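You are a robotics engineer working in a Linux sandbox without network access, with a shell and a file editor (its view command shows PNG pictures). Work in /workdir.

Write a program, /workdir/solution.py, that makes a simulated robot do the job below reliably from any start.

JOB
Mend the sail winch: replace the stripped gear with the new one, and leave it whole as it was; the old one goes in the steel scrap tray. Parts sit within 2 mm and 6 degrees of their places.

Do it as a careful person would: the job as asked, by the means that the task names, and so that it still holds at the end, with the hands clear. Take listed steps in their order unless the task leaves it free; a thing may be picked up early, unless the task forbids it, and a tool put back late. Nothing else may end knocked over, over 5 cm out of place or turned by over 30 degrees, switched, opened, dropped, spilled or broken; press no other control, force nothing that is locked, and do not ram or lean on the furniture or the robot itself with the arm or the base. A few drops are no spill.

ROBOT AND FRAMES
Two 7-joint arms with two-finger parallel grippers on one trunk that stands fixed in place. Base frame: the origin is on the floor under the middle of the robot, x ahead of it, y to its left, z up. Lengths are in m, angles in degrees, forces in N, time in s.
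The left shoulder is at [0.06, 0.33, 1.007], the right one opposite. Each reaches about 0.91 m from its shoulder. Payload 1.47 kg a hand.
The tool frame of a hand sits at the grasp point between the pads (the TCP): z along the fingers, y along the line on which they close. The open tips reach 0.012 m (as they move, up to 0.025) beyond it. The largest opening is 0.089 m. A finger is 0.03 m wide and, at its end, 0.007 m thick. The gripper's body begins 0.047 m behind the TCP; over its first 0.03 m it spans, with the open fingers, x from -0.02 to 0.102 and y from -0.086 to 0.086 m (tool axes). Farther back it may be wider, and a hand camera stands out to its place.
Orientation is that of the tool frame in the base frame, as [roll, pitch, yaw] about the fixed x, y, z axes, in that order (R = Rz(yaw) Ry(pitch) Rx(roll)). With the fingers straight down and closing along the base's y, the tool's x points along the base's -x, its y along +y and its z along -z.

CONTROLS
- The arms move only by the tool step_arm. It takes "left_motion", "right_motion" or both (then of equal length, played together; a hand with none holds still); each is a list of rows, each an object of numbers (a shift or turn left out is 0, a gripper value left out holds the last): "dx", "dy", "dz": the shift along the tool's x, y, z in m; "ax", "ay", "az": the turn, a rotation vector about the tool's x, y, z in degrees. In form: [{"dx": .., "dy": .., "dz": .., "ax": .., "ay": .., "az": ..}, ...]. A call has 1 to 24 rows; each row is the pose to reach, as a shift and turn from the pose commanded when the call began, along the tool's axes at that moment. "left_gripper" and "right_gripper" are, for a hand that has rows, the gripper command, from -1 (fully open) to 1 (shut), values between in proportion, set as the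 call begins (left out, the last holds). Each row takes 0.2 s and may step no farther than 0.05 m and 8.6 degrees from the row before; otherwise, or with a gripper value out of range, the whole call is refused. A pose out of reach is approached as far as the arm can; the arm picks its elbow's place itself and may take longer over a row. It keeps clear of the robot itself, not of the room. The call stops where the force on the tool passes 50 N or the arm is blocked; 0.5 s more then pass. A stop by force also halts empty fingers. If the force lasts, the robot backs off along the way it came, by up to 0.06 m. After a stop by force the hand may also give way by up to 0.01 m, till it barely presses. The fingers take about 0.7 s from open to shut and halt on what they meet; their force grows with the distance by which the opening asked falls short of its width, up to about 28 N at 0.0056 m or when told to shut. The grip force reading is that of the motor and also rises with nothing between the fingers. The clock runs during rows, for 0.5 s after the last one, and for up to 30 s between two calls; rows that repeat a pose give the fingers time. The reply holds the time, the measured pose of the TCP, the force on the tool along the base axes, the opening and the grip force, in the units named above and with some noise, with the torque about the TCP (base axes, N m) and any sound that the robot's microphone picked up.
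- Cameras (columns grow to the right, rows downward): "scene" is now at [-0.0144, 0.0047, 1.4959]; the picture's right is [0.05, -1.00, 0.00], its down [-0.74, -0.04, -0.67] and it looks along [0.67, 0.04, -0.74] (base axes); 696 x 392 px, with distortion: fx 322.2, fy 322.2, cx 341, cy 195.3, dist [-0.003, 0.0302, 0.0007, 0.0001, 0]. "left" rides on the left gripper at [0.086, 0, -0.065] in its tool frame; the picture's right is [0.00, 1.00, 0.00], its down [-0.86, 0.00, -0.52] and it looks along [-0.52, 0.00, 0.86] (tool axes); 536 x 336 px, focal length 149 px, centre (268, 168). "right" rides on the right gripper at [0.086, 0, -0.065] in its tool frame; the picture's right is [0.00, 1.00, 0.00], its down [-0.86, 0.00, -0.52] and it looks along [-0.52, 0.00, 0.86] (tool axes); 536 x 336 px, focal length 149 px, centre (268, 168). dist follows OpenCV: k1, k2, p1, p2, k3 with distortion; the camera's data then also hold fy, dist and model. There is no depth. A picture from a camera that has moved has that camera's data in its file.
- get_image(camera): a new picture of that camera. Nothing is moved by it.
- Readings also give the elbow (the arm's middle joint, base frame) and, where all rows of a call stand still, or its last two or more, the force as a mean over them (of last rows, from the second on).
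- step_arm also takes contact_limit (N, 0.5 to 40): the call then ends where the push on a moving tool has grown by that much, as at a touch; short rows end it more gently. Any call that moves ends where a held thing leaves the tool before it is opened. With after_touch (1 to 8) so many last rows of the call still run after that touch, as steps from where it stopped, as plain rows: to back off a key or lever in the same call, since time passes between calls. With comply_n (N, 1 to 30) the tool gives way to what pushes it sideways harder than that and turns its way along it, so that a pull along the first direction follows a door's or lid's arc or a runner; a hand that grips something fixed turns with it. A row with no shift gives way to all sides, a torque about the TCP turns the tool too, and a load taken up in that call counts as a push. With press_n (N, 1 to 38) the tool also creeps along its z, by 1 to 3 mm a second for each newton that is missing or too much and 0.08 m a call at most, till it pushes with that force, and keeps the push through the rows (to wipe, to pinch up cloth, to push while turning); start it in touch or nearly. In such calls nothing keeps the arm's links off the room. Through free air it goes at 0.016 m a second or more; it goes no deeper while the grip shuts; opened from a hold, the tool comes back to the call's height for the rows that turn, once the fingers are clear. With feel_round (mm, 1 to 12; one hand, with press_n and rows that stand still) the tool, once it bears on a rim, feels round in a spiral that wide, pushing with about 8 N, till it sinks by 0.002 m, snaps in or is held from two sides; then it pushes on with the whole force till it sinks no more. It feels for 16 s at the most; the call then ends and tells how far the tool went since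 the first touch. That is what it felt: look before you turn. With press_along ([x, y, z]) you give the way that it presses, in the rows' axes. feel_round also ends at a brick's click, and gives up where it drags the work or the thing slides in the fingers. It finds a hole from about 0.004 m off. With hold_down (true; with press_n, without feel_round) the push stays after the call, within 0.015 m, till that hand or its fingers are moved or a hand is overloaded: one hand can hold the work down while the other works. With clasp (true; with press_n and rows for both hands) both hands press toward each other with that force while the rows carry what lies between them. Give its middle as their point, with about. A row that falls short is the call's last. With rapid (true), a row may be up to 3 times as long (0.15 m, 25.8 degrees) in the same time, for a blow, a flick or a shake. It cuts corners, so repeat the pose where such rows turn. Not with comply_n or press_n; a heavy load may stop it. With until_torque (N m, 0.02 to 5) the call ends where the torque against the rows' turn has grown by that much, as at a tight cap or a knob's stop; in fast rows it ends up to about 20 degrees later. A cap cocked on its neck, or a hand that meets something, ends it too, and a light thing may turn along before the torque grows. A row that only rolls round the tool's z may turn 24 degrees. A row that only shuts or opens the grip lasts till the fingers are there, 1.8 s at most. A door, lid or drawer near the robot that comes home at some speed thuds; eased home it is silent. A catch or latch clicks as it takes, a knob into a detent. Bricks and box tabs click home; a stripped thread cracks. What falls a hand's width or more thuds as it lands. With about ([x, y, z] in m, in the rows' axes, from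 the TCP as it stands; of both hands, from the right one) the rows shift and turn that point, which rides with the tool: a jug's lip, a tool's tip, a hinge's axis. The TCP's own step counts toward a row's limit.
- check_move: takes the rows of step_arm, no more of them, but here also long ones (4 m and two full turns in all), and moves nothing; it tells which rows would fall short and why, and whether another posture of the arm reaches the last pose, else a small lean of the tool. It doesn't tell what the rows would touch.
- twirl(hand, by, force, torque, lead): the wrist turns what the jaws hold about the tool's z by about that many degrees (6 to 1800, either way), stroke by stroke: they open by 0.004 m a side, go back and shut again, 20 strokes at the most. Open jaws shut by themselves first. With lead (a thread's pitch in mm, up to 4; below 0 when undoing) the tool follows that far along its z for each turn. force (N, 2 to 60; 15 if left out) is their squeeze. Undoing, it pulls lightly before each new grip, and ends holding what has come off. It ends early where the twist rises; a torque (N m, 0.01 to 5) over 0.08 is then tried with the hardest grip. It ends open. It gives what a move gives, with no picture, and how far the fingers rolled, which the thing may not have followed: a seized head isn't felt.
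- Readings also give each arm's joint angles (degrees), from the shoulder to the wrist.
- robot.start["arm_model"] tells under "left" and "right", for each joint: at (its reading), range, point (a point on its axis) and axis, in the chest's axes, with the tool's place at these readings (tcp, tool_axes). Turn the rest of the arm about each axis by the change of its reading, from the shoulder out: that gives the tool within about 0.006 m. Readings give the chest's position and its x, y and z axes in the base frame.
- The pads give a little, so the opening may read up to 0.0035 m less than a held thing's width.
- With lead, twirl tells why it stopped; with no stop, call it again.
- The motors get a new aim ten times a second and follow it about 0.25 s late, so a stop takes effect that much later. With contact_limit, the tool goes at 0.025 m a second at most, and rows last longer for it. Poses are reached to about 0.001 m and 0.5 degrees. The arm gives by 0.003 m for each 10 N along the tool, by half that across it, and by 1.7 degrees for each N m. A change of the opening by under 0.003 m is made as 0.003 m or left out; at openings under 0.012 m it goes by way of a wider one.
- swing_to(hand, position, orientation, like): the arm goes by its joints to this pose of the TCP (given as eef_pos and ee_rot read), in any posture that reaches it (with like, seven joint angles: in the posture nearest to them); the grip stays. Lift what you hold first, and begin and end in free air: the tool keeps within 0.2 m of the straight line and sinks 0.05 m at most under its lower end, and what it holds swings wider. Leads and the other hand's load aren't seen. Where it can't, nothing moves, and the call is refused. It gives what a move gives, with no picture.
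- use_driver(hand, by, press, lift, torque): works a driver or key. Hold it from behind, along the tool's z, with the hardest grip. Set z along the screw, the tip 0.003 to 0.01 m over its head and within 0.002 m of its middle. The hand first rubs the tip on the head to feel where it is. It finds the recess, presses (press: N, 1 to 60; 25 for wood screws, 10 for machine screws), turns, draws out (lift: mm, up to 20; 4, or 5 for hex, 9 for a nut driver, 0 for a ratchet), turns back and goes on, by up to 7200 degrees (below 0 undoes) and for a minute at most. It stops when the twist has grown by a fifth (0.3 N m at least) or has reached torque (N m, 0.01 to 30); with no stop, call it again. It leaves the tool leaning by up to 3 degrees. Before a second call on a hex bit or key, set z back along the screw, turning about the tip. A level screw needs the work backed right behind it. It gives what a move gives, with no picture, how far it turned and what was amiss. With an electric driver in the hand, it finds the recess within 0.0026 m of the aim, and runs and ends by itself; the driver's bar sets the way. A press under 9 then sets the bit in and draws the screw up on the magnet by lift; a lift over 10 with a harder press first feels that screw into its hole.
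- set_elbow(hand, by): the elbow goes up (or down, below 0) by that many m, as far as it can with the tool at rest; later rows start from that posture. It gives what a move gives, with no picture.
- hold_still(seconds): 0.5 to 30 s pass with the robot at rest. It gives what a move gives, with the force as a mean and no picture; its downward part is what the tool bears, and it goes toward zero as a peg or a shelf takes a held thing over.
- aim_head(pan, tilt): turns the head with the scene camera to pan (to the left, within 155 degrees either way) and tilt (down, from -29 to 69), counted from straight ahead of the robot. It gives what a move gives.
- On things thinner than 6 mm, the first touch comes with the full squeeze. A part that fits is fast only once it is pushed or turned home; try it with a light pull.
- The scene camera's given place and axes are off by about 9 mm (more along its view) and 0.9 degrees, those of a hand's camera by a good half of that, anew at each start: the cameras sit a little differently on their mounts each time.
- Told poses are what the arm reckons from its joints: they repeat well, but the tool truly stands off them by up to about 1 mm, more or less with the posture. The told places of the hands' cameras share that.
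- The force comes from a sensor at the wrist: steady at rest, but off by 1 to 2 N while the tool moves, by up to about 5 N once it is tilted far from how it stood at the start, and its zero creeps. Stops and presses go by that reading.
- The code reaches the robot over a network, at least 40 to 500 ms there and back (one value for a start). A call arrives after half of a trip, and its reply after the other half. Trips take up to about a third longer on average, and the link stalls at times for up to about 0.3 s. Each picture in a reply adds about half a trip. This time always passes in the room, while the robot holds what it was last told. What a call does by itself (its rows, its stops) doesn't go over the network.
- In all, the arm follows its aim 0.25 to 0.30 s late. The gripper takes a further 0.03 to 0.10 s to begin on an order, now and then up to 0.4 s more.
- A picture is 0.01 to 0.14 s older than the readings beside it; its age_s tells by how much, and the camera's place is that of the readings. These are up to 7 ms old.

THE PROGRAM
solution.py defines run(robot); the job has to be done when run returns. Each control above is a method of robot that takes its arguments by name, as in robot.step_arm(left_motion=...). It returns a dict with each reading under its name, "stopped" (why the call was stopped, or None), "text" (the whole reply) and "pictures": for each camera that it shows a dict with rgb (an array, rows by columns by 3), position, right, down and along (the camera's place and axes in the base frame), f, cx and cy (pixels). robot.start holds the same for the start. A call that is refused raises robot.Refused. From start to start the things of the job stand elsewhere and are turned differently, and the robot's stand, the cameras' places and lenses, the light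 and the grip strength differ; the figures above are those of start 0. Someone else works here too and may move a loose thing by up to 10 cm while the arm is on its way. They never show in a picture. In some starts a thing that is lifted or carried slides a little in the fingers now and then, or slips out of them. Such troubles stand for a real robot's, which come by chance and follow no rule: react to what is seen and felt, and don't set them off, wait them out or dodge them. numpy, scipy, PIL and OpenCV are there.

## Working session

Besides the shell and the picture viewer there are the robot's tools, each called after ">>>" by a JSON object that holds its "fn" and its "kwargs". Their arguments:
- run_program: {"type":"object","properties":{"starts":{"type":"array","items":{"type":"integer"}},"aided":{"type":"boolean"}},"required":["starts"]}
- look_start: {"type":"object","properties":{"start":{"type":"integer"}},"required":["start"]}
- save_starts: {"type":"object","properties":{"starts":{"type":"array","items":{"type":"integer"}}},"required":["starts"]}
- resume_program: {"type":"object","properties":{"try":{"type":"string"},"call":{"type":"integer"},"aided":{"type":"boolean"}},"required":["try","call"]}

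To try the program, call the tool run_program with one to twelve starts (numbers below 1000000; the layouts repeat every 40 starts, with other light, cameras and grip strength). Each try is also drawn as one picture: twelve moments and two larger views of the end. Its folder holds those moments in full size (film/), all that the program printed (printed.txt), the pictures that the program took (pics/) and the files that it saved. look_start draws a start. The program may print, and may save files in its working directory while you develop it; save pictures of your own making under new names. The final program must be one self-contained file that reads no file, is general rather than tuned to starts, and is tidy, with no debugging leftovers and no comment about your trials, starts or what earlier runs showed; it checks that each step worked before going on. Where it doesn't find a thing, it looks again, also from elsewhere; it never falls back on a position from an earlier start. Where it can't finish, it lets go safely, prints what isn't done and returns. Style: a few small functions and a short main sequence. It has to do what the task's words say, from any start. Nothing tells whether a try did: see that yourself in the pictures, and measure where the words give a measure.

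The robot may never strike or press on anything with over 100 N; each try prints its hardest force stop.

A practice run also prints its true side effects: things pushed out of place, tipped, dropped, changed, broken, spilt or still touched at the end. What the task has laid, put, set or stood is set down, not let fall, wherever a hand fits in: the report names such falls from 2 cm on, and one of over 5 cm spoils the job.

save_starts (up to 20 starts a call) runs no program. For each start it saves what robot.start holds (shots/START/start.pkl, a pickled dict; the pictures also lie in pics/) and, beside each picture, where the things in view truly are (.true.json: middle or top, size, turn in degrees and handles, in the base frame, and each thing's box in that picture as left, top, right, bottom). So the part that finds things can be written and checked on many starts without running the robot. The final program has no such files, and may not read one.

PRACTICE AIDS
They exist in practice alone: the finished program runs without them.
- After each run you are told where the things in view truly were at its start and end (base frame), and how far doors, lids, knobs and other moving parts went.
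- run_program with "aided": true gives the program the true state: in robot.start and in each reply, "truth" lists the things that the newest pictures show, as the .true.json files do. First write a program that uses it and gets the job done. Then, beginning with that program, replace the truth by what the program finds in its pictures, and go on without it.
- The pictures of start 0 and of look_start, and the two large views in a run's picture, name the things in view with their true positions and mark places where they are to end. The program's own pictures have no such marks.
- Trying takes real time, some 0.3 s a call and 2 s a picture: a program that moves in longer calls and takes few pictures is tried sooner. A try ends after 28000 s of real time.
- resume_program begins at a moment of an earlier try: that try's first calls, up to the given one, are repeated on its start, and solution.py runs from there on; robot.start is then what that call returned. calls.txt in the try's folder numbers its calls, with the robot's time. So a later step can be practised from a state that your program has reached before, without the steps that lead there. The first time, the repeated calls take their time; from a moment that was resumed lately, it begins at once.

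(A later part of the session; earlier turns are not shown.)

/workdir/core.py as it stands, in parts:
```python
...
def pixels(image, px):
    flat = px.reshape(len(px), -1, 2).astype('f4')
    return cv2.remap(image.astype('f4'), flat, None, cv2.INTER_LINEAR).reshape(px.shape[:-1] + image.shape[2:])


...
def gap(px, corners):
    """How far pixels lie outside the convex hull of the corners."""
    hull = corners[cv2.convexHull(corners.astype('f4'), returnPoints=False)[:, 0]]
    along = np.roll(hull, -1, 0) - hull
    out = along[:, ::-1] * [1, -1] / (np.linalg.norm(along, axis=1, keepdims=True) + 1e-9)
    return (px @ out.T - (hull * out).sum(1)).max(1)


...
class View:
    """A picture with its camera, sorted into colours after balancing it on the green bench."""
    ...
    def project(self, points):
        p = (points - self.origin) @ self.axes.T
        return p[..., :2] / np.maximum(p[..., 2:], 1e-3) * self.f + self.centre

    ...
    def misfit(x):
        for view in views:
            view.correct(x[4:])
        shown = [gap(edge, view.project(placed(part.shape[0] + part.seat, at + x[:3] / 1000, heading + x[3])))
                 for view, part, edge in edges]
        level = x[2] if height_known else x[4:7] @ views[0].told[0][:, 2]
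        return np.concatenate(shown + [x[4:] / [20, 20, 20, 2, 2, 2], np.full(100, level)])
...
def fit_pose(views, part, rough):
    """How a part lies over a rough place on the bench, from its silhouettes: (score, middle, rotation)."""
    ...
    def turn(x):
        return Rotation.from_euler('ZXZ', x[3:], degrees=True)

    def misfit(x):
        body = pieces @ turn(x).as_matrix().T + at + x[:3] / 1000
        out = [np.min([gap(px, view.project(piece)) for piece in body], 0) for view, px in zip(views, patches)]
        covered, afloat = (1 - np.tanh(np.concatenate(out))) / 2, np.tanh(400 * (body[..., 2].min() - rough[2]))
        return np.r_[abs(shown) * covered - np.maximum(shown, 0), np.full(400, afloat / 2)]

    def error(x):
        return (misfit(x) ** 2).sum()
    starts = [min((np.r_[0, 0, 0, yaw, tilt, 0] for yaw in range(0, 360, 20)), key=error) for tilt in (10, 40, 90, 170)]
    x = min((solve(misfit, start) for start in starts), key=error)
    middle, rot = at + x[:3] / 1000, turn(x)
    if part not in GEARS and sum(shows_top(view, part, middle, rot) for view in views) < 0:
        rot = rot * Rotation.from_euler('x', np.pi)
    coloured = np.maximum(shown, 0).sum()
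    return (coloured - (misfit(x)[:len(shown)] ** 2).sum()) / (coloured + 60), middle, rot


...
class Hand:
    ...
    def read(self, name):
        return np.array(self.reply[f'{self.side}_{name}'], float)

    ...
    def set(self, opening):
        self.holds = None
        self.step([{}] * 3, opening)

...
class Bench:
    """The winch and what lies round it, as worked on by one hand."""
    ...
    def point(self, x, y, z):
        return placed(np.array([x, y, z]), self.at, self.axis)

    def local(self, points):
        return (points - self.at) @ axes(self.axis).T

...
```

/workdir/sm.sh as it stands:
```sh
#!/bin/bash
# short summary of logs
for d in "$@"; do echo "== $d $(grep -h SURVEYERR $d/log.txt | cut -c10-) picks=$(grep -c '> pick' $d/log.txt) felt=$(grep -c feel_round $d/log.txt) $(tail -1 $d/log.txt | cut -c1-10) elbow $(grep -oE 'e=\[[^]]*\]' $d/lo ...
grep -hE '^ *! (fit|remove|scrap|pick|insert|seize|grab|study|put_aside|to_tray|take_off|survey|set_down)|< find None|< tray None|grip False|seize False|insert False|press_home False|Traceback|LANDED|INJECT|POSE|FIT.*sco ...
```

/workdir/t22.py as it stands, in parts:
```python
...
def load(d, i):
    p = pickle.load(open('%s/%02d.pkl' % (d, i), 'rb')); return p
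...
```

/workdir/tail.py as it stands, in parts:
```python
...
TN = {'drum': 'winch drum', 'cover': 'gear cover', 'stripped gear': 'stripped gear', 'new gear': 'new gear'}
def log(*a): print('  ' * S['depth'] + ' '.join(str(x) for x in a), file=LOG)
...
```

>>> {"fn": "run_program", "kwargs": {"starts": [100,101,104,107,111,113,117,122,124,129], "aided": true}}

```text
start 100: the program ran to its end; ended at 346 s after 240 calls; force stops 0; side effects: none; picture: runs/051_start100/film.png
truly, at the start (base frame, m): new gear middle [0.676, -0.22, 0.767], turned -73.0 degrees; gear cover middle [0.655, -0.03, 0.798], turned -90.0 degrees; winch drum middle [0.655, -0.009, 0.818], turned -90.0 degrees; steel scrap tray top [0.667, 0.089, 0.744], turned 171.0 degrees; peg block middle [0.676, -0.22, 0.755], turned -73.0 degrees
truly, at the end (base frame, m): new gear middle [0.655, -0.027, 0.796], turned -73.0 degrees; gear cover middle [0.655, -0.03, 0.798], turned -90.0 degrees; winch drum middle [0.655, -0.009, 0.818], turned -90.0 degrees; stripped gear middle [0.67, 0.088, 0.751], turned 45.0 degrees; steel scrap tray top [0.667, 0.089, 0.744], turned 171.0 degrees; steel scrap tray middle [0.667, 0.089, 0.75], turned 171.0 degrees; peg block middle [0.677, -0.22, 0.755], turned -73.0 degrees; leaflet middle [0.872, -0.109, 0.873], turned -96.0 degrees; crystal holder middle [0.695, 0.267, 0.761], turned -90.0 degrees; crystal block middle [0.695, 0.267, 0.748], turned -90.0 degrees; battery hatch middle [0.582, 0.309, 0.751], turned -90.0 degrees; radio module middle [0.69, 0.335, 0.754], turned -90.0 degrees

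start 101: the program ran to its end; ended at 564 s after 338 calls; force stops 0; side effects: none; picture: runs/051_start101/film.png
truly, at the start (base frame, m): new gear middle [0.65, -0.232, 0.767], turned -80.0 degrees; gear cover middle [0.655, -0.08, 0.798], turned -90.0 degrees; winch drum middle [0.655, -0.059, 0.818], turned -90.0 degrees; steel scrap tray top [0.562, -0.089, 0.744], turned -156.0 degrees; steel scrap tray middle [0.562, -0.089, 0.75], turned -156.0 degrees; peg block middle [0.65, -0.232, 0.755], turned -80.0 degrees; battery hatch middle [0.582, 0.259, 0.751], turned -90.0 degrees
truly, at the end (base frame, m): new gear middle [0.655, -0.077, 0.796], turned 48.0 degrees; gear cover middle [0.655, -0.08, 0.798], turned -90.0 degrees; winch drum middle [0.655, -0.059, 0.818], turned -89.0 degrees; stripped gear middle [0.561, -0.089, 0.751], turned 178.0 degrees; steel scrap tray top [0.562, -0.089, 0.744], turned -156.0 degrees; steel scrap tray middle [0.562, -0.089, 0.75], turned -156.0 degrees; peg block middle [0.65, -0.232, 0.755], turned -80.0 degrees; leaflet middle [0.862, -0.075, 0.873], turned -88.0 degrees; crystal holder middle [0.695, 0.217, 0.761], turned -90.0 degrees; crystal block middle [0.695, 0.217, 0.748], turned -90.0 degrees; battery hatch middle [0.582, 0.259, 0.751], turned -90.0 degrees; radio module middle [0.69, 0.285, 0.754], turned -90.0 degrees

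start 104: the program ran to its end; ended at 577 s after 321 calls; force stops 0; side effects: none; picture: runs/051_start104/film.png
truly, at the start (base frame, m): new gear middle [0.753, 0.236, 0.767], turned -39.0 degrees; gear cover middle [0.661, 0.336, 0.798], turned -45.0 degrees; winch drum middle [0.646, 0.351, 0.818], turned -45.0 degrees; steel scrap tray top [0.605, 0.251, 0.744], turned -70.0 degrees; battery hatch middle [0.37, 0.524, 0.751], turned -45.0 degrees; crystal holder middle [0.479, 0.574, 0.761], turned -45.0 degrees; crystal block middle [0.479, 0.574, 0.748], turned -45.0 degrees; radio module middle [0.428, 0.619, 0.754], turned -45.0 degrees; steel scrap tray middle [0.605, 0.251, 0.75], turned -70.0 degrees; cream radio set middle [0.315, 0.746, 0.787], turned -45.0 degrees
truly, at the end (base frame, m): gear cover middle [0.661, 0.336, 0.798], turned -45.0 degrees; winch drum middle [0.646, 0.351, 0.818], turned -45.0 degrees; stripped gear middle [0.605, 0.251, 0.751], turned -43.0 degrees; steel scrap tray top [0.605, 0.251, 0.744], turned -70.0 degrees; steel scrap tray middle [0.605, 0.251, 0.75], turned -70.0 degrees; peg block middle [0.753, 0.236, 0.755], turned -39.0 degrees; leaflet middle [0.879, 0.425, 0.873], turned -48.0 degrees; door middle [0.511, -0.511, 0.999], turned to 0.0 degrees (shut 0.0, open 100.0); crystal holder middle [0.479, 0.574, 0.761], turned -45.0 degrees; crystal block middle [0.479, 0.574, 0.748], turned -45.0 degrees; battery hatch middle [0.37, 0.524, 0.751], turned -45.0 degrees; radio module middle [0.428, 0.619, 0.754], turned -45.0 degrees; door lever middle [0.306, -0.715, 1.021], turned to -0.0 degrees (shut 0.0, open 40.0)
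truly, parts that move: door turns from 0 (shut) to 100 (open) degrees: 0 at the start, 0 to 0 on the way, 0 at the end; door lever turns from 0 (shut) to 40 (open) degrees: -0 at the start, -0 to -0 on the way, -0 at the end

start 107: the program ran to its end; ended at 548 s after 367 calls; force stops 0; side effects: none; picture: runs/051_start107/film.png
truly, at the start (base frame, m): new gear middle [0.781, 0.115, 0.767], turned -81.0 degrees; gear cover middle [0.697, 0.23, 0.798], turned -45.0 degrees; winch drum middle [0.682, 0.245, 0.818], turned -45.0 degrees; steel scrap tray top [0.602, 0.191, 0.744], turned 106.0 degrees; crystal holder middle [0.515, 0.468, 0.761], turned -45.0 degrees; radio module middle [0.463, 0.513, 0.754], turned -45.0 degrees; battery hatch middle [0.405, 0.418, 0.751], turned -45.0 degrees; crystal block middle [0.515, 0.468, 0.748], turned -45.0 degrees; cream radio set middle [0.351, 0.64, 0.787], turned -45.0 degrees; leaflet middle [0.489, 0.778, 0.873], turned -45.0 degrees; leaflet middle [0.8, 0.377, 0.873], turned -44.0 degrees; steel scrap tray middle [0.602, 0.191, 0.75], turned 106.0 degrees
truly, at the end (base frame, m): gear cover middle [0.697, 0.23, 0.798], turned -45.0 degrees; winch drum middle [0.682, 0.245, 0.818], turned -45.0 degrees; stripped gear middle [0.601, 0.195, 0.751], turned -108.0 degrees; steel scrap tray top [0.602, 0.191, 0.744], turned 106.0 degrees; steel scrap tray middle [0.602, 0.191, 0.75], turned 106.0 degrees; leaflet middle [0.8, 0.377, 0.873], turned -44.0 degrees; peg block middle [0.781, 0.115, 0.755], turned -81.0 degrees; crystal holder middle [0.515, 0.468, 0.761], turned -45.0 degrees; crystal block middle [0.515, 0.468, 0.748], turned -45.0 degrees; battery hatch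 middle [0.405, 0.418, 0.751], turned -45.0 degrees; door middle [0.546, -0.617, 0.999], turned to 0.0 degrees (shut 0.0, open 100.0); radio module middle [0.463, 0.513, 0.754], turned -45.0 degrees
truly, parts that move: door turns from 0 (shut) to 100 (open) degrees: 0 at the start, 0 to 0 on the way, 0 at the end

start 111: the program ran to its end; ended at 368 s after 239 calls; force stops 0; side effects: none; picture: runs/051_start111/film.png
truly, at the start (base frame, m): new gear middle [0.715, 0.127, 0.767], turned -52.0 degrees; gear cover middle [0.626, 0.301, 0.798], turned -45.0 degrees; winch drum middle [0.611, 0.315, 0.818], turned -45.0 degrees; steel scrap tray top [0.593, 0.202, 0.744], turned 104.0 degrees; crystal holder middle [0.444, 0.539, 0.761], turned -45.0 degrees; leaflet middle [0.722, 0.486, 0.873], turned -44.0 degrees; crystal block middle [0.444, 0.539, 0.748], turned -45.0 degrees; battery hatch middle [0.334, 0.489, 0.751], turned -45.0 degrees; radio module middle [0.392, 0.583, 0.754], turned -45.0 degrees; steel scrap tray middle [0.593, 0.202, 0.75], turned 104.0 degrees; peg block middle [0.715, 0.127, 0.755], turned -52.0 degrees; cream radio set middle [0.28, 0.711, 0.787], turned -45.0 degrees
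truly, at the end (base frame, m): gear cover middle [0.626, 0.301, 0.798], turned -45.0 degrees; winch drum middle [0.611, 0.315, 0.818], turned -46.0 degrees; stripped gear middle [0.593, 0.202, 0.751], turned -90.0 degrees; steel scrap tray top [0.593, 0.202, 0.744], turned 104.0 degrees; steel scrap tray middle [0.593, 0.202, 0.75], turned 104.0 degrees; leaflet middle [0.722, 0.486, 0.873], turned -44.0 degrees; peg block middle [0.714, 0.127, 0.755], turned -52.0 degrees; door middle [0.475, -0.546, 0.999], turned to 0.0 degrees (shut 0.0, open 100.0); crystal holder middle [0.444, 0.539, 0.761], turned -45.0 degrees; crystal block middle [0.444, 0.539, 0.748], turned -45.0 degrees; battery hatch middle [0.334, 0.489, 0.751], turned -45.0 degrees; radio module middle [0.392, 0.583, 0.754], turned -45.0 degrees
truly, parts that move: door turns from 0 (shut) to 100 (open) degrees: 0 at the start, 0 to 0 on the way, 0 at the end

start 113: the program ran to its end; ended at 442 s after 302 calls; force stops 0; side effects: none; picture: runs/051_start113/film.png
truly, at the start (base frame, m): new gear middle [0.592, -0.373, 0.767], turned -114.0 degrees; gear cover middle [0.655, -0.23, 0.798], turned -90.0 degrees; winch drum middle [0.655, -0.209, 0.818], turned -90.0 degrees; steel scrap tray top [0.571, -0.234, 0.744], turned -97.0 degrees; battery hatch middle [0.582, 0.109, 0.751], turned -90.0 degrees; crystal holder middle [0.695, 0.067, 0.761], turned -90.0 degrees; peg block middle [0.592, -0.373, 0.755], turned -114.0 degrees; crystal block middle [0.695, 0.067, 0.748], turned -90.0 degrees; radio module middle [0.69, 0.135, 0.754], turned -90.0 degrees; steel scrap tray middle [0.571, -0.234, 0.75], turned -97.0 degrees
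truly, at the end (base frame, m): new gear middle [0.655, -0.227, 0.796], turned 104.0 degrees; gear cover middle [0.655, -0.23, 0.798], turned -90.0 degrees; winch drum middle [0.655, -0.209, 0.818], turned -97.0 degrees; stripped gear middle [0.571, -0.235, 0.751], turned 147.0 degrees; steel scrap tray top [0.571, -0.234, 0.744], turned -97.0 degrees; steel scrap tray middle [0.571, -0.234, 0.75], turned -97.0 degrees; peg block middle [0.592, -0.373, 0.755], turned -114.0 degrees; leaflet middle [0.84, -0.328, 0.873], turned -87.0 degrees; crystal holder middle [0.695, 0.067, 0.761], turned -90.0 degrees; crystal block middle [0.695, 0.067, 0.748], turned -90.0 degrees; battery hatch middle [0.582, 0.109, 0.751], turned -90.0 degrees; radio module middle [0.69, 0.135, 0.754], turned -90.0 degrees

start 117: the program ran to its end; ended at 351 s after 179 calls; force stops 1, the hardest at 50 N; side effects: none; picture: runs/051_start117/film.png
truly, at the start (base frame, m): new gear middle [0.664, -0.208, 0.767], turned -123.0 degrees; gear cover middle [0.705, -0.08, 0.798], turned -90.0 degrees; winch drum middle [0.705, -0.059, 0.818], turned -90.0 degrees; steel scrap tray top [0.725, 0.08, 0.744], turned -90.0 degrees; battery hatch middle [0.632, 0.259, 0.751], turned -90.0 degrees
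truly, at the end (base frame, m): new gear middle [0.662, -0.184, 0.759], turned -134.0 degrees; gear cover middle [0.609, 0.013, 0.752], turned -90.0 degrees; winch drum middle [0.599, -0.082, 0.747], turned -90.0 degrees; stripped gear middle [0.729, 0.08, 0.751], turned 13.0 degrees; steel scrap tray top [0.725, 0.08, 0.744], turned -90.0 degrees; peg block middle [0.671, -0.208, 0.755], turned -118.0 degrees; leaflet middle [0.931, -0.135, 0.873], turned -89.0 degrees; steel scrap tray middle [0.725, 0.08, 0.75], turned -90.0 degrees; crystal holder middle [0.745, 0.217, 0.761], turned -90.0 degrees
Stopped: the arm was stopped: stopped in row 3 (right hand): the force on the tool passed its limit at 50 N (the readings are from after the stop); the commanded pose is now the measured one. Not done: fit the new gear, refit the cover, refit the drum, check the tray.

start 122: the program ran to its end; ended at 560 s after 341 calls; force stops 0; side effects: none; picture: runs/051_start122/film.png
truly, at the start (base frame, m): new gear middle [0.595, -0.223, 0.767], turned -84.0 degrees; gear cover middle [0.655, -0.03, 0.798], turned -90.0 degrees; winch drum middle [0.655, -0.009, 0.818], turned -90.0 degrees; steel scrap tray top [0.57, -0.113, 0.744], turned -139.0 degrees; steel scrap tray middle [0.57, -0.113, 0.75], turned -139.0 degrees; peg block middle [0.595, -0.223, 0.755], turned -84.0 degrees; battery hatch middle [0.582, 0.309, 0.751], turned -90.0 degrees
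truly, at the end (base frame, m): new gear middle [0.655, -0.027, 0.796], turned -13.0 degrees; gear cover middle [0.655, -0.03, 0.798], turned -90.0 degrees; winch drum middle [0.655, -0.009, 0.818], turned -90.0 degrees; stripped gear middle [0.571, -0.112, 0.751], turned -105.0 degrees; steel scrap tray top [0.57, -0.113, 0.744], turned -139.0 degrees; steel scrap tray middle [0.57, -0.113, 0.75], turned -139.0 degrees; peg block middle [0.595, -0.223, 0.755], turned -84.0 degrees; leaflet middle [0.886, -0.069, 0.873], turned -94.0 degrees; crystal holder middle [0.695, 0.267, 0.761], turned -90.0 degrees; crystal block middle [0.695, 0.267, 0.748], turned -90.0 degrees; battery hatch middle [0.582, 0.309, 0.751], turned -90.0 degrees; radio module middle [0.69, 0.335, 0.754], turned -90.0 degrees

start 124: the program ran to its end; ended at 365 s after 244 calls; force stops 0; side effects: none; picture: runs/051_start124/film.png
truly, at the start (base frame, m): new gear middle [0.621, -0.248, 0.767], turned -64.0 degrees; gear cover middle [0.705, -0.13, 0.798], turned -90.0 degrees; winch drum middle [0.705, -0.109, 0.818], turned -90.0 degrees; steel scrap tray top [0.617, -0.077, 0.744], turned 4.0 degrees; steel scrap tray middle [0.617, -0.077, 0.75], turned 4.0 degrees; battery hatch middle [0.632, 0.209, 0.751], turned -90.0 degrees; peg block middle [0.621, -0.248, 0.755], turned -64.0 degrees
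truly, at the end (base frame, m): new gear middle [0.705, -0.127, 0.796], turned -70.0 degrees; gear cover middle [0.705, -0.13, 0.798], turned -90.0 degrees; winch drum middle [0.705, -0.109, 0.818], turned -81.0 degrees; stripped gear middle [0.617, -0.078, 0.751], turned -180.0 degrees; steel scrap tray top [0.617, -0.077, 0.744], turned 4.0 degrees; steel scrap tray middle [0.617, -0.077, 0.75], turned 4.0 degrees; peg block middle [0.623, -0.248, 0.755], turned -64.0 degrees; leaflet middle [0.923, -0.091, 0.873], turned -88.0 degrees; crystal holder middle [0.745, 0.167, 0.761], turned -90.0 degrees; crystal block middle [0.745, 0.167, 0.748], turned -90.0 degrees; battery hatch middle [0.632, 0.209, 0.751], turned -90.0 degrees; radio module middle [0.74, 0.235, 0.754], turned -90.0 degrees

start 129: the program ran to its end; ended at 343 s after 245 calls; force stops 0; side effects: none; picture: runs/051_start129/film.png
truly, at the start (base frame, m): new gear middle [0.599, -0.349, 0.767], turned -91.0 degrees; gear cover middle [0.655, -0.23, 0.798], turned -90.0 degrees; winch drum middle [0.655, -0.209, 0.818], turned -90.0 degrees; steel scrap tray top [0.607, -0.129, 0.744], turned -158.0 degrees; battery hatch middle [0.582, 0.109, 0.751], turned -90.0 degrees; crystal holder middle [0.695, 0.067, 0.761], turned -90.0 degrees; steel scrap tray middle [0.607, -0.129, 0.75], turned -158.0 degrees; crystal block middle [0.695, 0.067, 0.748], turned -90.0 degrees; radio module middle [0.69, 0.135, 0.754], turned -90.0 degrees; cream radio set middle [0.701, 0.305, 0.787], turned -90.0 degrees; peg block middle [0.599, -0.349, 0.755], turned -91.0 degrees
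truly, at the end (base frame, m): new gear middle [0.655, -0.227, 0.796], turned -93.0 degrees; gear cover middle [0.655, -0.23, 0.798], turned -90.0 degrees; winch drum middle [0.655, -0.209, 0.818], turned -90.0 degrees; stripped gear middle [0.607, -0.129, 0.751], turned 164.0 degrees; steel scrap tray top [0.607, -0.129, 0.744], turned -158.0 degrees; steel scrap tray middle [0.607, -0.129, 0.75], turned -158.0 degrees; peg block middle [0.599, -0.349, 0.755], turned -91.0 degrees; leaflet middle [0.885, -0.194, 0.873], turned -91.0 degrees; crystal holder middle [0.695, 0.067, 0.761], turned -90.0 degrees; crystal block middle [0.695, 0.067, 0.748], turned -90.0 degrees; battery hatch middle [0.582, 0.109, 0.751], turned -90.0 degrees; radio module middle [0.69, 0.135, 0.754], turned -90.0 degrees
```

```bash
cd /workdir; N=9 ./sm.sh runs/051_start{100,101,104,107,111,113,122,124,129} | cut -c1-110; echo; sed -n '/INJECT/,$p' runs/051_start117/log.txt | tr -s ' ' | cut -c1-190 | grep -v '^ look' | head -50; ls runs/051_start117/*.pkl | tail -7
```

```text
== runs/051_start100  [-0.2 -0.1 -0.7] -0.14 picks=4 felt=2 END t=346  elbow -0.34 -0.18
 INJECT new gear t=158 p=[-190.1 -21. 103. ]
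 ! insert slip t=161 p=[-190.4 -21. 102. ]
 LANDED new gear 18 ([-190.0, -22.0, 28.0], 'tilt', 0, 'yaw', 7)
 POSE [-191. -23. 30.] tilt 2 ('true', [-190.0, -22.0, 28.0], 0)
== runs/051_start101  [-0.3  0.5 -0.2] -0.11 picks=4 felt=3 END t=564  elbow -0.33 -0.07
 INJECT new gear t=185 p=[-39.6 1.7 126.2]
 ! insert slip t=188 p=[-38.3 1.3 125.2]
 LANDED new gear 18 ([-90.0, -14.0, 7.0], 'tilt', 180, 'yaw', -14)
 POSE [-90. -13. 7.] tilt 174 ('true', [-90.0, -14.0, 7.0], 180)
 POSE [206. 119. 9.] tilt 31 ('true', [206.0, 118.0, 8.0], 41)
 POSE [-234. 94. 9.] tilt 4 ('true', [-233.0, 93.0, 7.0], 0)
== runs/051_start104  [-0.   0.2  0.2] -0.10 picks=5 felt=2 END t=576  elbow 0.29 0.45
 INJECT new gear t=196 p=[-92.3 4. 124.7]
 ! insert slip t=199 p=[-92.3 3.9 124.5]
 LANDED new gear 18 ([-90.0, 7.0, 7.0], 'tilt', 0, 'yaw', 10)
 POSE [-89. 8. 9.] tilt 4 ('true', [-90.0, 7.0, 7.0], 0)
 < grip False t=265 p=[-104.1 7.3 52.2]
 ! seize Mishap('the new gear is not gripped') t=265 p=[-104.1 7.3 52.2]
 ! pick Mishap('the new gear is not gripped') t=265 p=[-104.1 7.3 52.2]
 POSE [-90. 8. 9.] tilt 4 ('true', [-90.0, 7.0, 7.0], 0)
 POSE [170. 46. 8.] tilt 3 ('true', [169.0, 46.0, 7.0], 0)
== runs/051_start107  [-0.2  0.9 -0.2] -0.08 picks=5 felt=0 END t=548  elbow 0.24 0.42
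 < seize False t=160 p=[-136. 21.5 77.7]
 INJECT new gear t=161 p=[-136.5 22.6 86.5]
 ! put_aside slip t=164 p=[-135.8 21.6 87.1]
 ! pick slip t=164 p=[-135.8 21.6 87.1]
 LANDED new gear 18 ([-141.0, 21.0, 27.0], 'tilt', 0, 'yaw', -23)
 POSE [-141. 22. 30.] tilt 10 ('true', [-141.0, 21.0, 27.0], 0)
 < seize False t=219 p=[-135.9 22.6 77.8]
 ! set_down slip t=225 p=[174.5 -22.2 52.6]
 ! put_aside slip t=225 p=[174.5 -22.2 52.6]
== runs/051_start111  [ 0.1  0.5 -0.1] -0.07 picks=4 felt=0 END t=367  elbow 0.22 0.45
 INJECT new gear t=177 p=[-185.7 59.6 81.3]
 ! insert slip t=180 p=[-185.6 59.6 81.1]
 LANDED new gear 18 ([-185.0, 60.0, 27.0], 'tilt', 0, 'yaw', -14)
 POSE [-185. 61. 30.] tilt 2 ('true', [-185.0, 60.0, 27.0], 0)
== runs/051_start113  [ 1.5 -0.3  0.2] 0.36 picks=4 felt=2 END t=442  elbow -0.42 -0.23
 INJECT new gear t=181 p=[-25.9 12. 125.3]
 ! insert slip t=184 p=[-25.8 12.3 125.1]
 LANDED new gear 18 ([-127.0, -5.0, 8.0], 'tilt', 42, 'yaw', 165)
 POSE [-125. -6. 9.] tilt 27 ('true', [-127.0, -5.0, 8.0], 42)
 POSE [-239. 103. 9.] tilt 5 ('true', [-240.0, 104.0, 7.0], 0)
== runs/051_start122  [ 0.9 -0.2 -0.8] 0.20 picks=4 felt=1 END t=560  elbow -0.34 -0.1
 INJECT new gear t=185 p=[-164.8 52.4 124.5]
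 ! insert slip t=188 p=[-164.3 53.4 124.1]
 LANDED new gear 18 ([-129.0, 36.0, 9.0], 'tilt', 40, 'yaw', -100)
 POSE [-127. 37. 9.] tilt 25 ('true', [-129.0, 36.0, 9.0], 40)
 POSE [-296. 88. 9.] tilt 32 ('true', [-298.0, 88.0, 9.0], 41)
 POSE [216. 117. 9.] tilt 7 ('true', [215.0, 116.0, 8.0], 0)
 < find None 
== runs/051_start124  [-0.7 -0.5  0.4] -0.13 picks=4 felt=0 END t=364  elbow -0.32 -0.17
 INJECT new gear t=178 p=[-118. 83. 111.1]
 ! insert slip t=180 p=[-118.3 82.8 111.1]
 LANDED new gear 18 ([-117.0, 83.0, 27.0], 'tilt', 0, 'yaw', 23)
 POSE [-118. 83. 30.] tilt 3 ('true', [-117.0, 83.0, 27.0], 0)
== runs/051_start129  [-0.1 -0.   0.1] 0.07 picks=4 felt=1 END t=343  elbow -0.35 -0.18
 INJECT new gear t=166 p=[-119.7 56.2 93.1]
 ! insert slip t=169 p=[-119.9 55.5 93.2]
 LANDED new gear 18 ([-119.0, 56.0, 27.0], 'tilt', 0, 'yaw', -3)
 POSE [-120. 56. 31.] tilt 3 ('true', [-119.0, 56.0, 27.0], 0)

 INJECT new gear t=208 p=[-103.9 34.2 125.6] h=0.3 l=-0.3 w=0.0227 F=[ 0. -0.2 0.3] e=[-0.22 1.2 ]
 ! insert Mishap('a part slipped out of the fingers') t=212 p=[-104. 34.3 125.6] h=0.3 l=-0.3 w=0.0000 F=[0. 0. 0.1] e=[-0.22 1.2 ]
 > remove (new gear)
 LANDED new gear 18 ([-107.0, 42.0, 20.0], 'tilt', 40, 'yaw', -36)
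 > take_off (new gear)
 < feel_top -0.0040 t=222 p=[ 3.5 0.3 82.1] h=0.3 l=-0.1 w=0.0135 F=[0.1 0.2 0.2] e=[-0.19 1.12]
 < take_off None t=222 p=[ 3.5 0.3 82.1] h=0.3 l=-0.1 w=0.0135 F=[0.1 0.2 0.2] e=[-0.19 1.12]
 > stand_up (new gear, False)
 > study (new gear)
 FIT new gear at [-110. 46. 0.] score 0.58 views to 23
 FIT new gear at [-110. 46. 0.] score 0.79 views to 23
 < study ([ 0.6636 -0.187 0.7649], rot) t=252 p=[-89.4 80.1 104.5] h=-122.3 l=0.1 w=0.0887 F=[0.1 0.3 0.5] e=[-0.34 1.23]
 POSE [-107. 42. 25.] tilt 27 ('true', [-107.0, 42.0, 20.0], 40)
 < stand_up None t=252 p=[-89.4 80.1 104.5] h=-122.3 l=0.1 w=0.0887 F=[0.1 0.3 0.5] e=[-0.34 1.23]
 < remove None t=252 p=[-89.4 80.1 104.5] h=-122.3 l=0.1 w=0.0887 F=[0.1 0.3 0.5] e=[-0.34 1.23]
 > pick (new gear)
 < find ([ 0.6662 -0.1839 0.7602], 0) 
 err [ 3.1 -2.2 15.2] -54.0 tilt 40
 < plan ([ 0.6662 -0.1839 0.7925], 90.3083, 0) 
 < find ([ 0.6613 -0.1935 0.7602], 0) 
 err [-6.5 2.8 15.2] -54.0 tilt 40
 < plan ([ 0.6613 -0.1935 0.7925], 90.3083, 0) 
 < find ([ 0.6607 -0.1955 0.7602], 0) 
 err [-8.5 3.4 15.2] -54.0 tilt 40
 < plan ([ 0.6607 -0.1955 0.7925], 90.3083, 0) 
 < find ([ 0.6607 -0.1957 0.7602], 0) 
 err [-8.7 3.4 15.2] -54.0 tilt 40
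 < plan ([ 0.6607 -0.1957 0.7925], 90.3083, 0) 
 < grip False t=283 p=[-116.2 45.6 52. ] h=-0.1 l=0.1 w=0.0367 F=[0.3 0.1 0. ] e=[-0.26 1.2 ]
 ! seize Mishap('the new gear is not gripped') t=283 p=[-116.2 45.6 52. ] h=-0.1 l=0.1 w=0.0367 F=[0.3 0.1 0. ] e=[-0.26 1.2 ]
 ! pick Mishap('the new gear is not gripped') t=283 p=[-116.2 45.6 52. ] h=-0.1 l=0.1 w=0.0367 F=[0.3 0.1 0. ] e=[-0.26 1.2 ]
 > remove (new gear)
 > take_off (new gear)
 < feel_top -0.0040 t=296 p=[ 4.1 0.2 83. ] h=-0.0 l=0.1 w=0.0135 F=[-0.1 0.7 0.3] e=[-0.22 1.13]
 < take_off None t=296 p=[ 4.1 0.2 83. ] h=-0.0 l=0.1 w=0.0135 F=[-0.1 0.7 0.3] e=[-0.22 1.13]
 > stand_up (new gear, True)
 > study (new gear)
 FIT new gear at [-108. 48. 0.] score 0.60 views to 33
 FIT new gear at [-108. 48. 0.] score 0.77 views to 33
 < study ([ 0.6588 -0.1858 0.7662], rot) t=325 p=[-87.3 82.7 105.2] h=-122.0 l=-0.4 w=0.0885 F=[0.2 0.1 0.3] e=[-0.33 1.23]
 POSE [-105. 47. 26.] tilt 174 ('true', [-106.0, 48.0, 19.0], 0)
 > grab (new gear, [ 0.6588 -0.1858 0.7662], rot)
 < plan ([ 0.6588 -0.1858 0.7877], 90.3083, 0) 
 . {} stops so far: 1, the hardest at 50 N stopped in row 3 (right hand): the force on the tool passed its limit at 50 N (the readings are from after the stop); th t=347 p=[-105. 43.5 54. ] 
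 ! grip Trouble('the arm was stopped: stopped in row 3 (right hand): the force on the tool passed its limit at 50 N (the readings are from after the stop); the commanded pose is now the meas
 ! seize Trouble('the arm was stopped: stopped in row 3 (right hand): the force on the tool passed its limit at 50 N (the readings are from after the stop); the commanded pose is now the mea
 ! grab Trouble('the arm was stopped: stopped in row 3 (right hand): the force on the tool passed its limit at 50 N (the readings are from after the stop); the commanded pose is now the meas
 ! stand_up Trouble('the arm was stopped: stopped in row 3 (right hand): the force on the tool passed its limit at 50 N (the readings are from after the stop); the commanded pose is now the 
 ! remove Trouble('the arm was stopped: stopped in row 3 (right hand): the force on the tool passed its limit at 50 N (the readings are from after the stop); the commanded pose is now the me
! fit Trouble('the arm was stopped: stopped in row 3 (right hand): the force on the tool passed its limit at 50 N (the readings are from after the stop); the commanded pose is now the measur
runs/051_start117/27.pkl
runs/051_start117/28.pkl
runs/051_start117/29.pkl
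runs/051_start117/30.pkl
runs/051_start117/31.pkl
runs/051_start117/32.pkl
runs/051_start117/33.pkl
```

```bash
cd /workdir && cat > t230.py <<'EOF'
import glob,pickle,os,re
import numpy as np
import core as M
from multiprocessing import Pool
def cases():
    seen=set()
    for d in sorted(glob.glob('runs/05[01]*')+glob.glob('runs/044*')):
        for m in re.finditer(r'FIT new gear at \[\s*(\S+)\s+(\S+)\s+\S+\s*\] score (\S+) views to (\d+)',open(d+'/log.txt').read()):
            k=(d,int(m[4]))
            if k not in seen: seen.add(k); yield d,float(m[1]),float(m[2]),int(m[4])
def one(c):
    d,x,y,n=c
    P=[pickle.load(open(d+'/%02d.pkl'%i,'rb')) for i in range(n-3,n+1)]; p=P[0]
    b=M.Bench(None,p['at']); b.axis=p['axis']; rough=b.point(x/1000,y/1000,0)
    t=next((q['truth']['new gear'] for q in P if 'new gear' in q['truth']),None)
    tp=t and b.local(np.array(t['centre']))*1000
    true=t is not None and np.hypot(tp[0]-x,tp[1]-y)<35
    out=[]
    for brown in (0,1):
        vs=[M.View(q,p['mount']) for q in P]
        if brown:
            for v in vs: v.colour['green']=v.colour['green']|v.colour['brown']
        s,m,r=M.fit_pose(vs,M.NEW,rough); m=b.local(m)*1000
        out.append('%.2f %s t%3.0f'%(s,(m-tp).round().astype(int) if true else m.round().astype(int),np.degrees(np.arccos(r.apply(M.UP)[2]))))
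    return true,'%s %d %s | %s'%(d[5:],n,'z%.0f t%d'%(tp[2],t['tilt']) if true else 'FALSE',' | '.join(out))
if __name__=='__main__':
    for t,l in sorted(Pool(os.cpu_count()).map(one,list(cases()),1),key=lambda r:not r[0]): print(l)
EOF
nproc; OMP_NUM_THREADS=1 OPENBLAS_NUM_THREADS=1 timeout 570 python3 t230.py
```

```text
2
044_start212 5 z11 t90 | 0.53 [ -6 -19  14] t 26 | 0.52 [ -5 -19  12] t 27
044_start212 10 z11 t90 | 0.90 [1 0 1] t 92 | 0.90 [1 0 1] t 92
044_start212 15 z7 t0 | 0.90 [0 0 2] t  6 | 0.90 [0 0 2] t  6
050_start103 23 z27 t0 | 0.78 [1 1 2] t  3 | 0.79 [1 1 4] t177
050_start106 23 z29 t0 | 0.76 [1 1 2] t  1 | 0.76 [1 1 2] t  1
050_start109 23 z8 t180 | 0.89 [ 0 -1 -1] t177 | 0.89 [ 0 -1 -1] t177
050_start109 28 z9 t39 | 0.89 [1 0 0] t 22 | 0.89 [1 0 0] t 22
050_start109 33 z8 t0 | 0.88 [-1 -1  1] t  4 | 0.88 [-1 -1  1] t  4
050_start112 23 z8 t41 | 0.90 [0 0 1] t 31 | 0.90 [0 0 1] t 31
050_start112 28 z7 t0 | 0.90 [-1  0  1] t  3 | 0.90 [-1  0  1] t  3
050_start115 23 z27 t0 | 0.74 [1 1 4] t177 | 0.74 [1 1 3] t  3
050_start118 23 z27 t0 | 0.74 [0 1 4] t  3 | 0.74 [0 1 6] t177
050_start226 23 z28 t0 | 0.78 [2 1 4] t177 | 0.79 [2 1 2] t  3
051_start100 23 z28 t0 | 0.73 [-1  0  3] t  2 | 0.73 [-1  0  3] t  2
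051_start101 23 z7 t180 | 0.89 [0 1 0] t174 | 0.89 [0 1 0] t174
051_start101 28 z8 t41 | 0.91 [0 1 1] t 31 | 0.91 [0 1 1] t 31
051_start101 33 z7 t0 | 0.90 [-1  1  1] t  4 | 0.90 [-1  1  1] t  4
051_start104 23 z7 t0 | 0.80 [1 0 2] t  4 | 0.80 [1 0 2] t  4
051_start104 33 z7 t0 | 0.82 [0 1 2] t  4 | 0.82 [0 1 2] t  4
051_start104 38 z7 t0 | 0.89 [1 0 2] t  3 | 0.89 [1 0 2] t  3
051_start107 23 z27 t0 | 0.77 [0 1 3] t 10 | 0.77 [0 1 3] t  9
051_start107 33 z7 t180 | 0.91 [0 0 0] t173 | 0.91 [0 0 0] t173
051_start107 38 z8 t42 | 0.44 [ 1 27 35] t165 | 0.46 [ 1 26 35] t166
051_start107 43 z7 t0 | 0.89 [-1  0  2] t  9 | 0.89 [-1  0  2] t  9
051_start111 23 z27 t0 | 0.78 [0 1 5] t178 | 0.79 [0 0 3] t  1
051_start113 23 z8 t42 | 0.88 [ 1 -1  1] t 27 | 0.88 [ 1 -1  1] t 27
051_start113 28 z7 t0 | 0.87 [ 1 -1  2] t  5 | 0.87 [ 1 -1  2] t  5
051_start117 23 z20 t40 | 0.58 [-1  1  2] t 10 | 0.57 [0 1 1] t 12
051_start117 33 z19 t0 | 0.60 [0 0 3] t  1 | 0.60 [0 0 5] t179
051_start122 23 z9 t40 | 0.83 [1 1 0] t 25 | 0.83 [1 1 0] t 25
051_start122 28 z9 t41 | 0.89 [ 2 -1  0] t 32 | 0.89 [ 2 -1  0] t 32
051_start122 33 z8 t0 | 0.87 [1 0 1] t  7 | 0.87 [1 0 1] t  7
051_start124 23 z27 t0 | 0.74 [-1 -1  6] t177 | 0.75 [-1 -1  6] t177
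051_start129 23 z27 t0 | 0.72 [-1  0  6] t177 | 0.73 [-1  0  4] t  3
050_start100 23 FALSE | 0.53 [-193   -3    9] t 27 | 0.50 [-198   -4   10] t 44
050_start100 28 FALSE | 0.48 [100  25  21] t 14 | 0.48 [100  25  21] t 14
050_start100 33 FALSE | 0.75 [-40   0  37] t  2 | 0.73 [-38   0  39] t173
050_start100 44 FALSE | 0.54 [-195   -4    9] t 26 | 0.49 [-198   -4   10] t 43
050_start100 49 FALSE | 0.54 [-193   -4    9] t 27 | 0.53 [-198   -4    9] t 43
050_start100 54 FALSE | 0.75 [-39   0  39] t178 | 0.73 [-38   0  39] t170
050_start100 60 FALSE | 0.53 [112 -47  17] t 15 | 0.53 [112 -47  17] t 15
050_start100 65 FALSE | 0.48 [102  15  32] t165 | 0.48 [102  17  28] t 15
050_start100 70 FALSE | 0.73 [-40   1  40] t177 | 0.72 [-38   0  40] t171
050_start100 76 FALSE | 0.54 [100 -48  16] t163 | 0.54 [100 -48  16] t163
050_start100 81 FALSE | 0.48 [102  15  31] t165 | 0.48 [102  17  28] t 16
050_start100 86 FALSE | 0.74 [-39   1  37] t  4 | 0.74 [-38   0  39] t171
050_start100 92 FALSE | 0.54 [112 -47  18] t 15 | 0.54 [112 -47  18] t 15
050_start100 97 FALSE | 0.48 [99 25 20] t 13 | 0.48 [99 25 20] t 12
050_start100 102 FALSE | 0.73 [-39   1  40] t176 | 0.73 [-38   0  39] t165
050_start100 107 FALSE | 0.54 [-191   -3    9] t 26 | 0.47 [-198   -4   10] t 43
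050_start103 41 FALSE | 0.63 [-108   95    8] t  7 | 0.60 [-108   98   11] t 61
050_start106 55 FALSE | 0.61 [-187   21    9] t 14 | 0.55 [-191   21   11] t 61
050_start109 54 FALSE | 0.58 [-185  -15    9] t 12 | 0.54 [-187  -14   10] t 45
050_start112 46 FALSE | 0.58 [-143   72    9] t 14 | 0.55 [-146   72    9] t 44
050_start115 41 FALSE | 0.63 [-109  107    9] t 13 | 0.59 [-108  108   11] t 61
050_start118 42 FALSE | 0.63 [-108   48    9] t 10 | 0.59 [-107   49   11] t 59
050_start226 41 FALSE | 0.60 [-188   21    9] t  9 | 0.55 [-191   23   11] t 61
```

```bash
cd /workdir && cat > t231.py <<'EOF'
import glob,pickle,os,re,sys
import numpy as np
src=open('core.py').read()
src=src.replace("""    coloured = np.maximum(shown, 0).sum()
    return (coloured - (misfit(x)[:len(shown)] ** 2).sum()) / (coloured + 60), middle, rot""",
"""    body = pieces @ turn(x).as_matrix().T + at + x[:3] / 1000
    out = np.concatenate([np.min([gap(px, view.project(piece)) for piece in body], 0) for view, px in zip(views, patches)])
    scale = np.concatenate([np.full(len(px), np.linalg.norm(at - v.origin) / v.f) for v, px in zip(views, patches)])
    other = np.concatenate([pixels(v.colour['brown'], px) for v, px in zip(views, patches)])
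    return dict(out=out, scale=scale, shown=shown, brown=other, err=misfit(x)[:len(shown)], size=size), middle, rot""")
M=type(sys)('M'); sys.modules['M']=M; exec(src,M.__dict__)
from multiprocessing import Pool
PART={'new gear':M.NEW,'drum':M.DRUM,'cover':M.COVER}; TN={'drum':'winch drum','cover':'gear cover','new gear':'new gear'}
def cases():
    seen=set()
    for d in sorted(glob.glob('runs/0[345]*')):
        if not os.path.exists(d+'/log.txt'): continue
        for m in re.finditer(r'FIT (new gear|drum|cover) at \[\s*(\S+)\s+(\S+)\s+\S+\s*\] score (\S+) views to (\d+)',open(d+'/log.txt').read()):
            k=(d,int(m[5]))
            if k not in seen: seen.add(k); yield d,m[1],float(m[2]),float(m[3]),int(m[5])
def one(c):
    d,name,x,y,n=c
    P=[pickle.load(open(d+'/%02d.pkl'%i,'rb')) for i in range(n-3,n+1)]; p=P[0]
    b=M.Bench(None,p['at']); b.axis=p['axis']; rough=b.point(x/1000,y/1000,0)
    t=next((q['truth'][TN[name]] for q in P if TN[name] in q['truth']),None)
    e,m,r=M.fit_pose([M.View(q,p['mount']) for q in P],PART[name],rough)
    err=None if t is None else np.linalg.norm(m-t['centre'])*1000
    return dict(e,d=d,n=n,name=name,miss=err,aided=any(q['truth'] for q in P),at=b.local(m)*1000)
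if __name__=='__main__':
    C=list(cases()); print(len(C))
    pickle.dump(Pool(2).map(one,C,1),open('fits.pkl','wb'))
EOF
OMP_NUM_THREADS=1 OPENBLAS_NUM_THREADS=1 timeout 575 python3 t231.py; cat > t232.py <<'EOF'
import pickle,numpy as np
R=[r for r in pickle.load(open('fits.pkl','rb')) if r['aided']]
def old(r):
    c=np.maximum(r['shown'],0).sum(); return (c-(r['err']**2).sum())/(c+60)
def ring(w):
    def f(r):
        d=r['out']*r['scale']; col=np.maximum(r['shown'],0)
        return col[d<0].mean()*(1-col[(d>0.001)&(d<w)].mean()) if (d<0).any() else 0
    return f
def near(w,brown):
    def f(r):
        k=r['out']*r['scale']<w*r['size']; sh=r['shown']-brown*r['brown']*(r['name']=='new gear'); cov=(1-np.tanh(r['out']))/2
        e=abs(sh)*cov-np.maximum(sh,0); c=np.maximum(sh,0)[k].sum(); return (c-(e[k]**2).sum())/(c+60)
    return f
for nm,f in (('old',old),('ring4',ring(0.004)),('ring6',ring(0.006)),('near.3',near(.3,0)),('near.3b',near(.3,1)),('near.5b',near(.5,1))):
    for name in ('new gear','drum','cover'):
        T=sorted(f(r) for r in R if r['name']==name and r['miss'] is not None and r['miss']<9)
        F=sorted(f(r) for r in R if r['name']==name and not(r['miss'] is not None and r['miss']<9) and not(name=='new gear' and abs(r['at'][0])<60 and abs(r['at'][1])<30))
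        print('%-8s %-8s true %d low'%(nm,name,len(T)),np.round(T[:7],2),'| false %d high'%len(F),np.round(F[::-1][:6],2))
EOF
python3 t232.py
```

```text
112
old      new gear true 32 low [0.58 0.6  0.72 0.73 0.74 0.74 0.74] | false 20 high [0.63 0.63 0.63 0.61 0.6  0.58]
old      drum     true 18 low [0.94 0.95 0.95 0.95 0.95 0.95 0.95] | false 0 high []
old      cover    true 34 low [0.88 0.91 0.93 0.93 0.93 0.93 0.93] | false 3 high [ 0.5  -0.08 -0.26]
ring4    new gear true 32 low [0.47 0.52 0.6  0.66 0.7  0.73 0.73] | false 20 high [0.47 0.46 0.46 0.45 0.44 0.44]
ring4    drum     true 18 low [0.85 0.85 0.86 0.86 0.89 0.92 0.93] | false 0 high []
ring4    cover    true 34 low [0.67 0.73 0.73 0.75 0.75 0.75 0.77] | false 3 high [0.45 0.06 0.05]
ring6    new gear true 32 low [0.54 0.6  0.71 0.76 0.76 0.79 0.8 ] | false 20 high [0.5  0.49 0.48 0.48 0.47 0.47]
ring6    drum     true 18 low [0.86 0.87 0.87 0.88 0.9  0.95 0.95] | false 0 high []
ring6    cover    true 34 low [0.75 0.76 0.77 0.77 0.78 0.78 0.78] | false 3 high [0.46 0.06 0.05]
near.3   new gear true 32 low [0.76 0.77 0.79 0.81 0.83 0.83 0.84] | false 20 high [0.78 0.77 0.76 0.76 0.76 0.75]
near.3   drum     true 18 low [0.94 0.95 0.95 0.95 0.95 0.95 0.95] | false 0 high []
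near.3   cover    true 34 low [0.88 0.91 0.93 0.93 0.93 0.93 0.93] | false 3 high [ 0.52 -0.11 -0.38]
near.3b  new gear true 32 low [0.75 0.77 0.8  0.81 0.83 0.84 0.84] | false 20 high [0.76 0.75 0.74 0.74 0.74 0.73]
near.3b  drum     true 18 low [0.94 0.95 0.95 0.95 0.95 0.95 0.95] | false 0 high []
near.3b  cover    true 34 low [0.88 0.91 0.93 0.93 0.93 0.93 0.93] | false 3 high [ 0.52 -0.11 -0.38]
near.5b  new gear true 32 low [0.67 0.7  0.76 0.77 0.78 0.8  0.8 ] | false 20 high [0.66 0.66 0.65 0.65 0.63 0.63]
near.5b  drum     true 18 low [0.94 0.95 0.95 0.95 0.95 0.95 0.95] | false 0 high []
near.5b  cover    true 34 low [0.88 0.91 0.93 0.93 0.93 0.93 0.93] | false 3 high [ 0.5  -0.1  -0.38]
```

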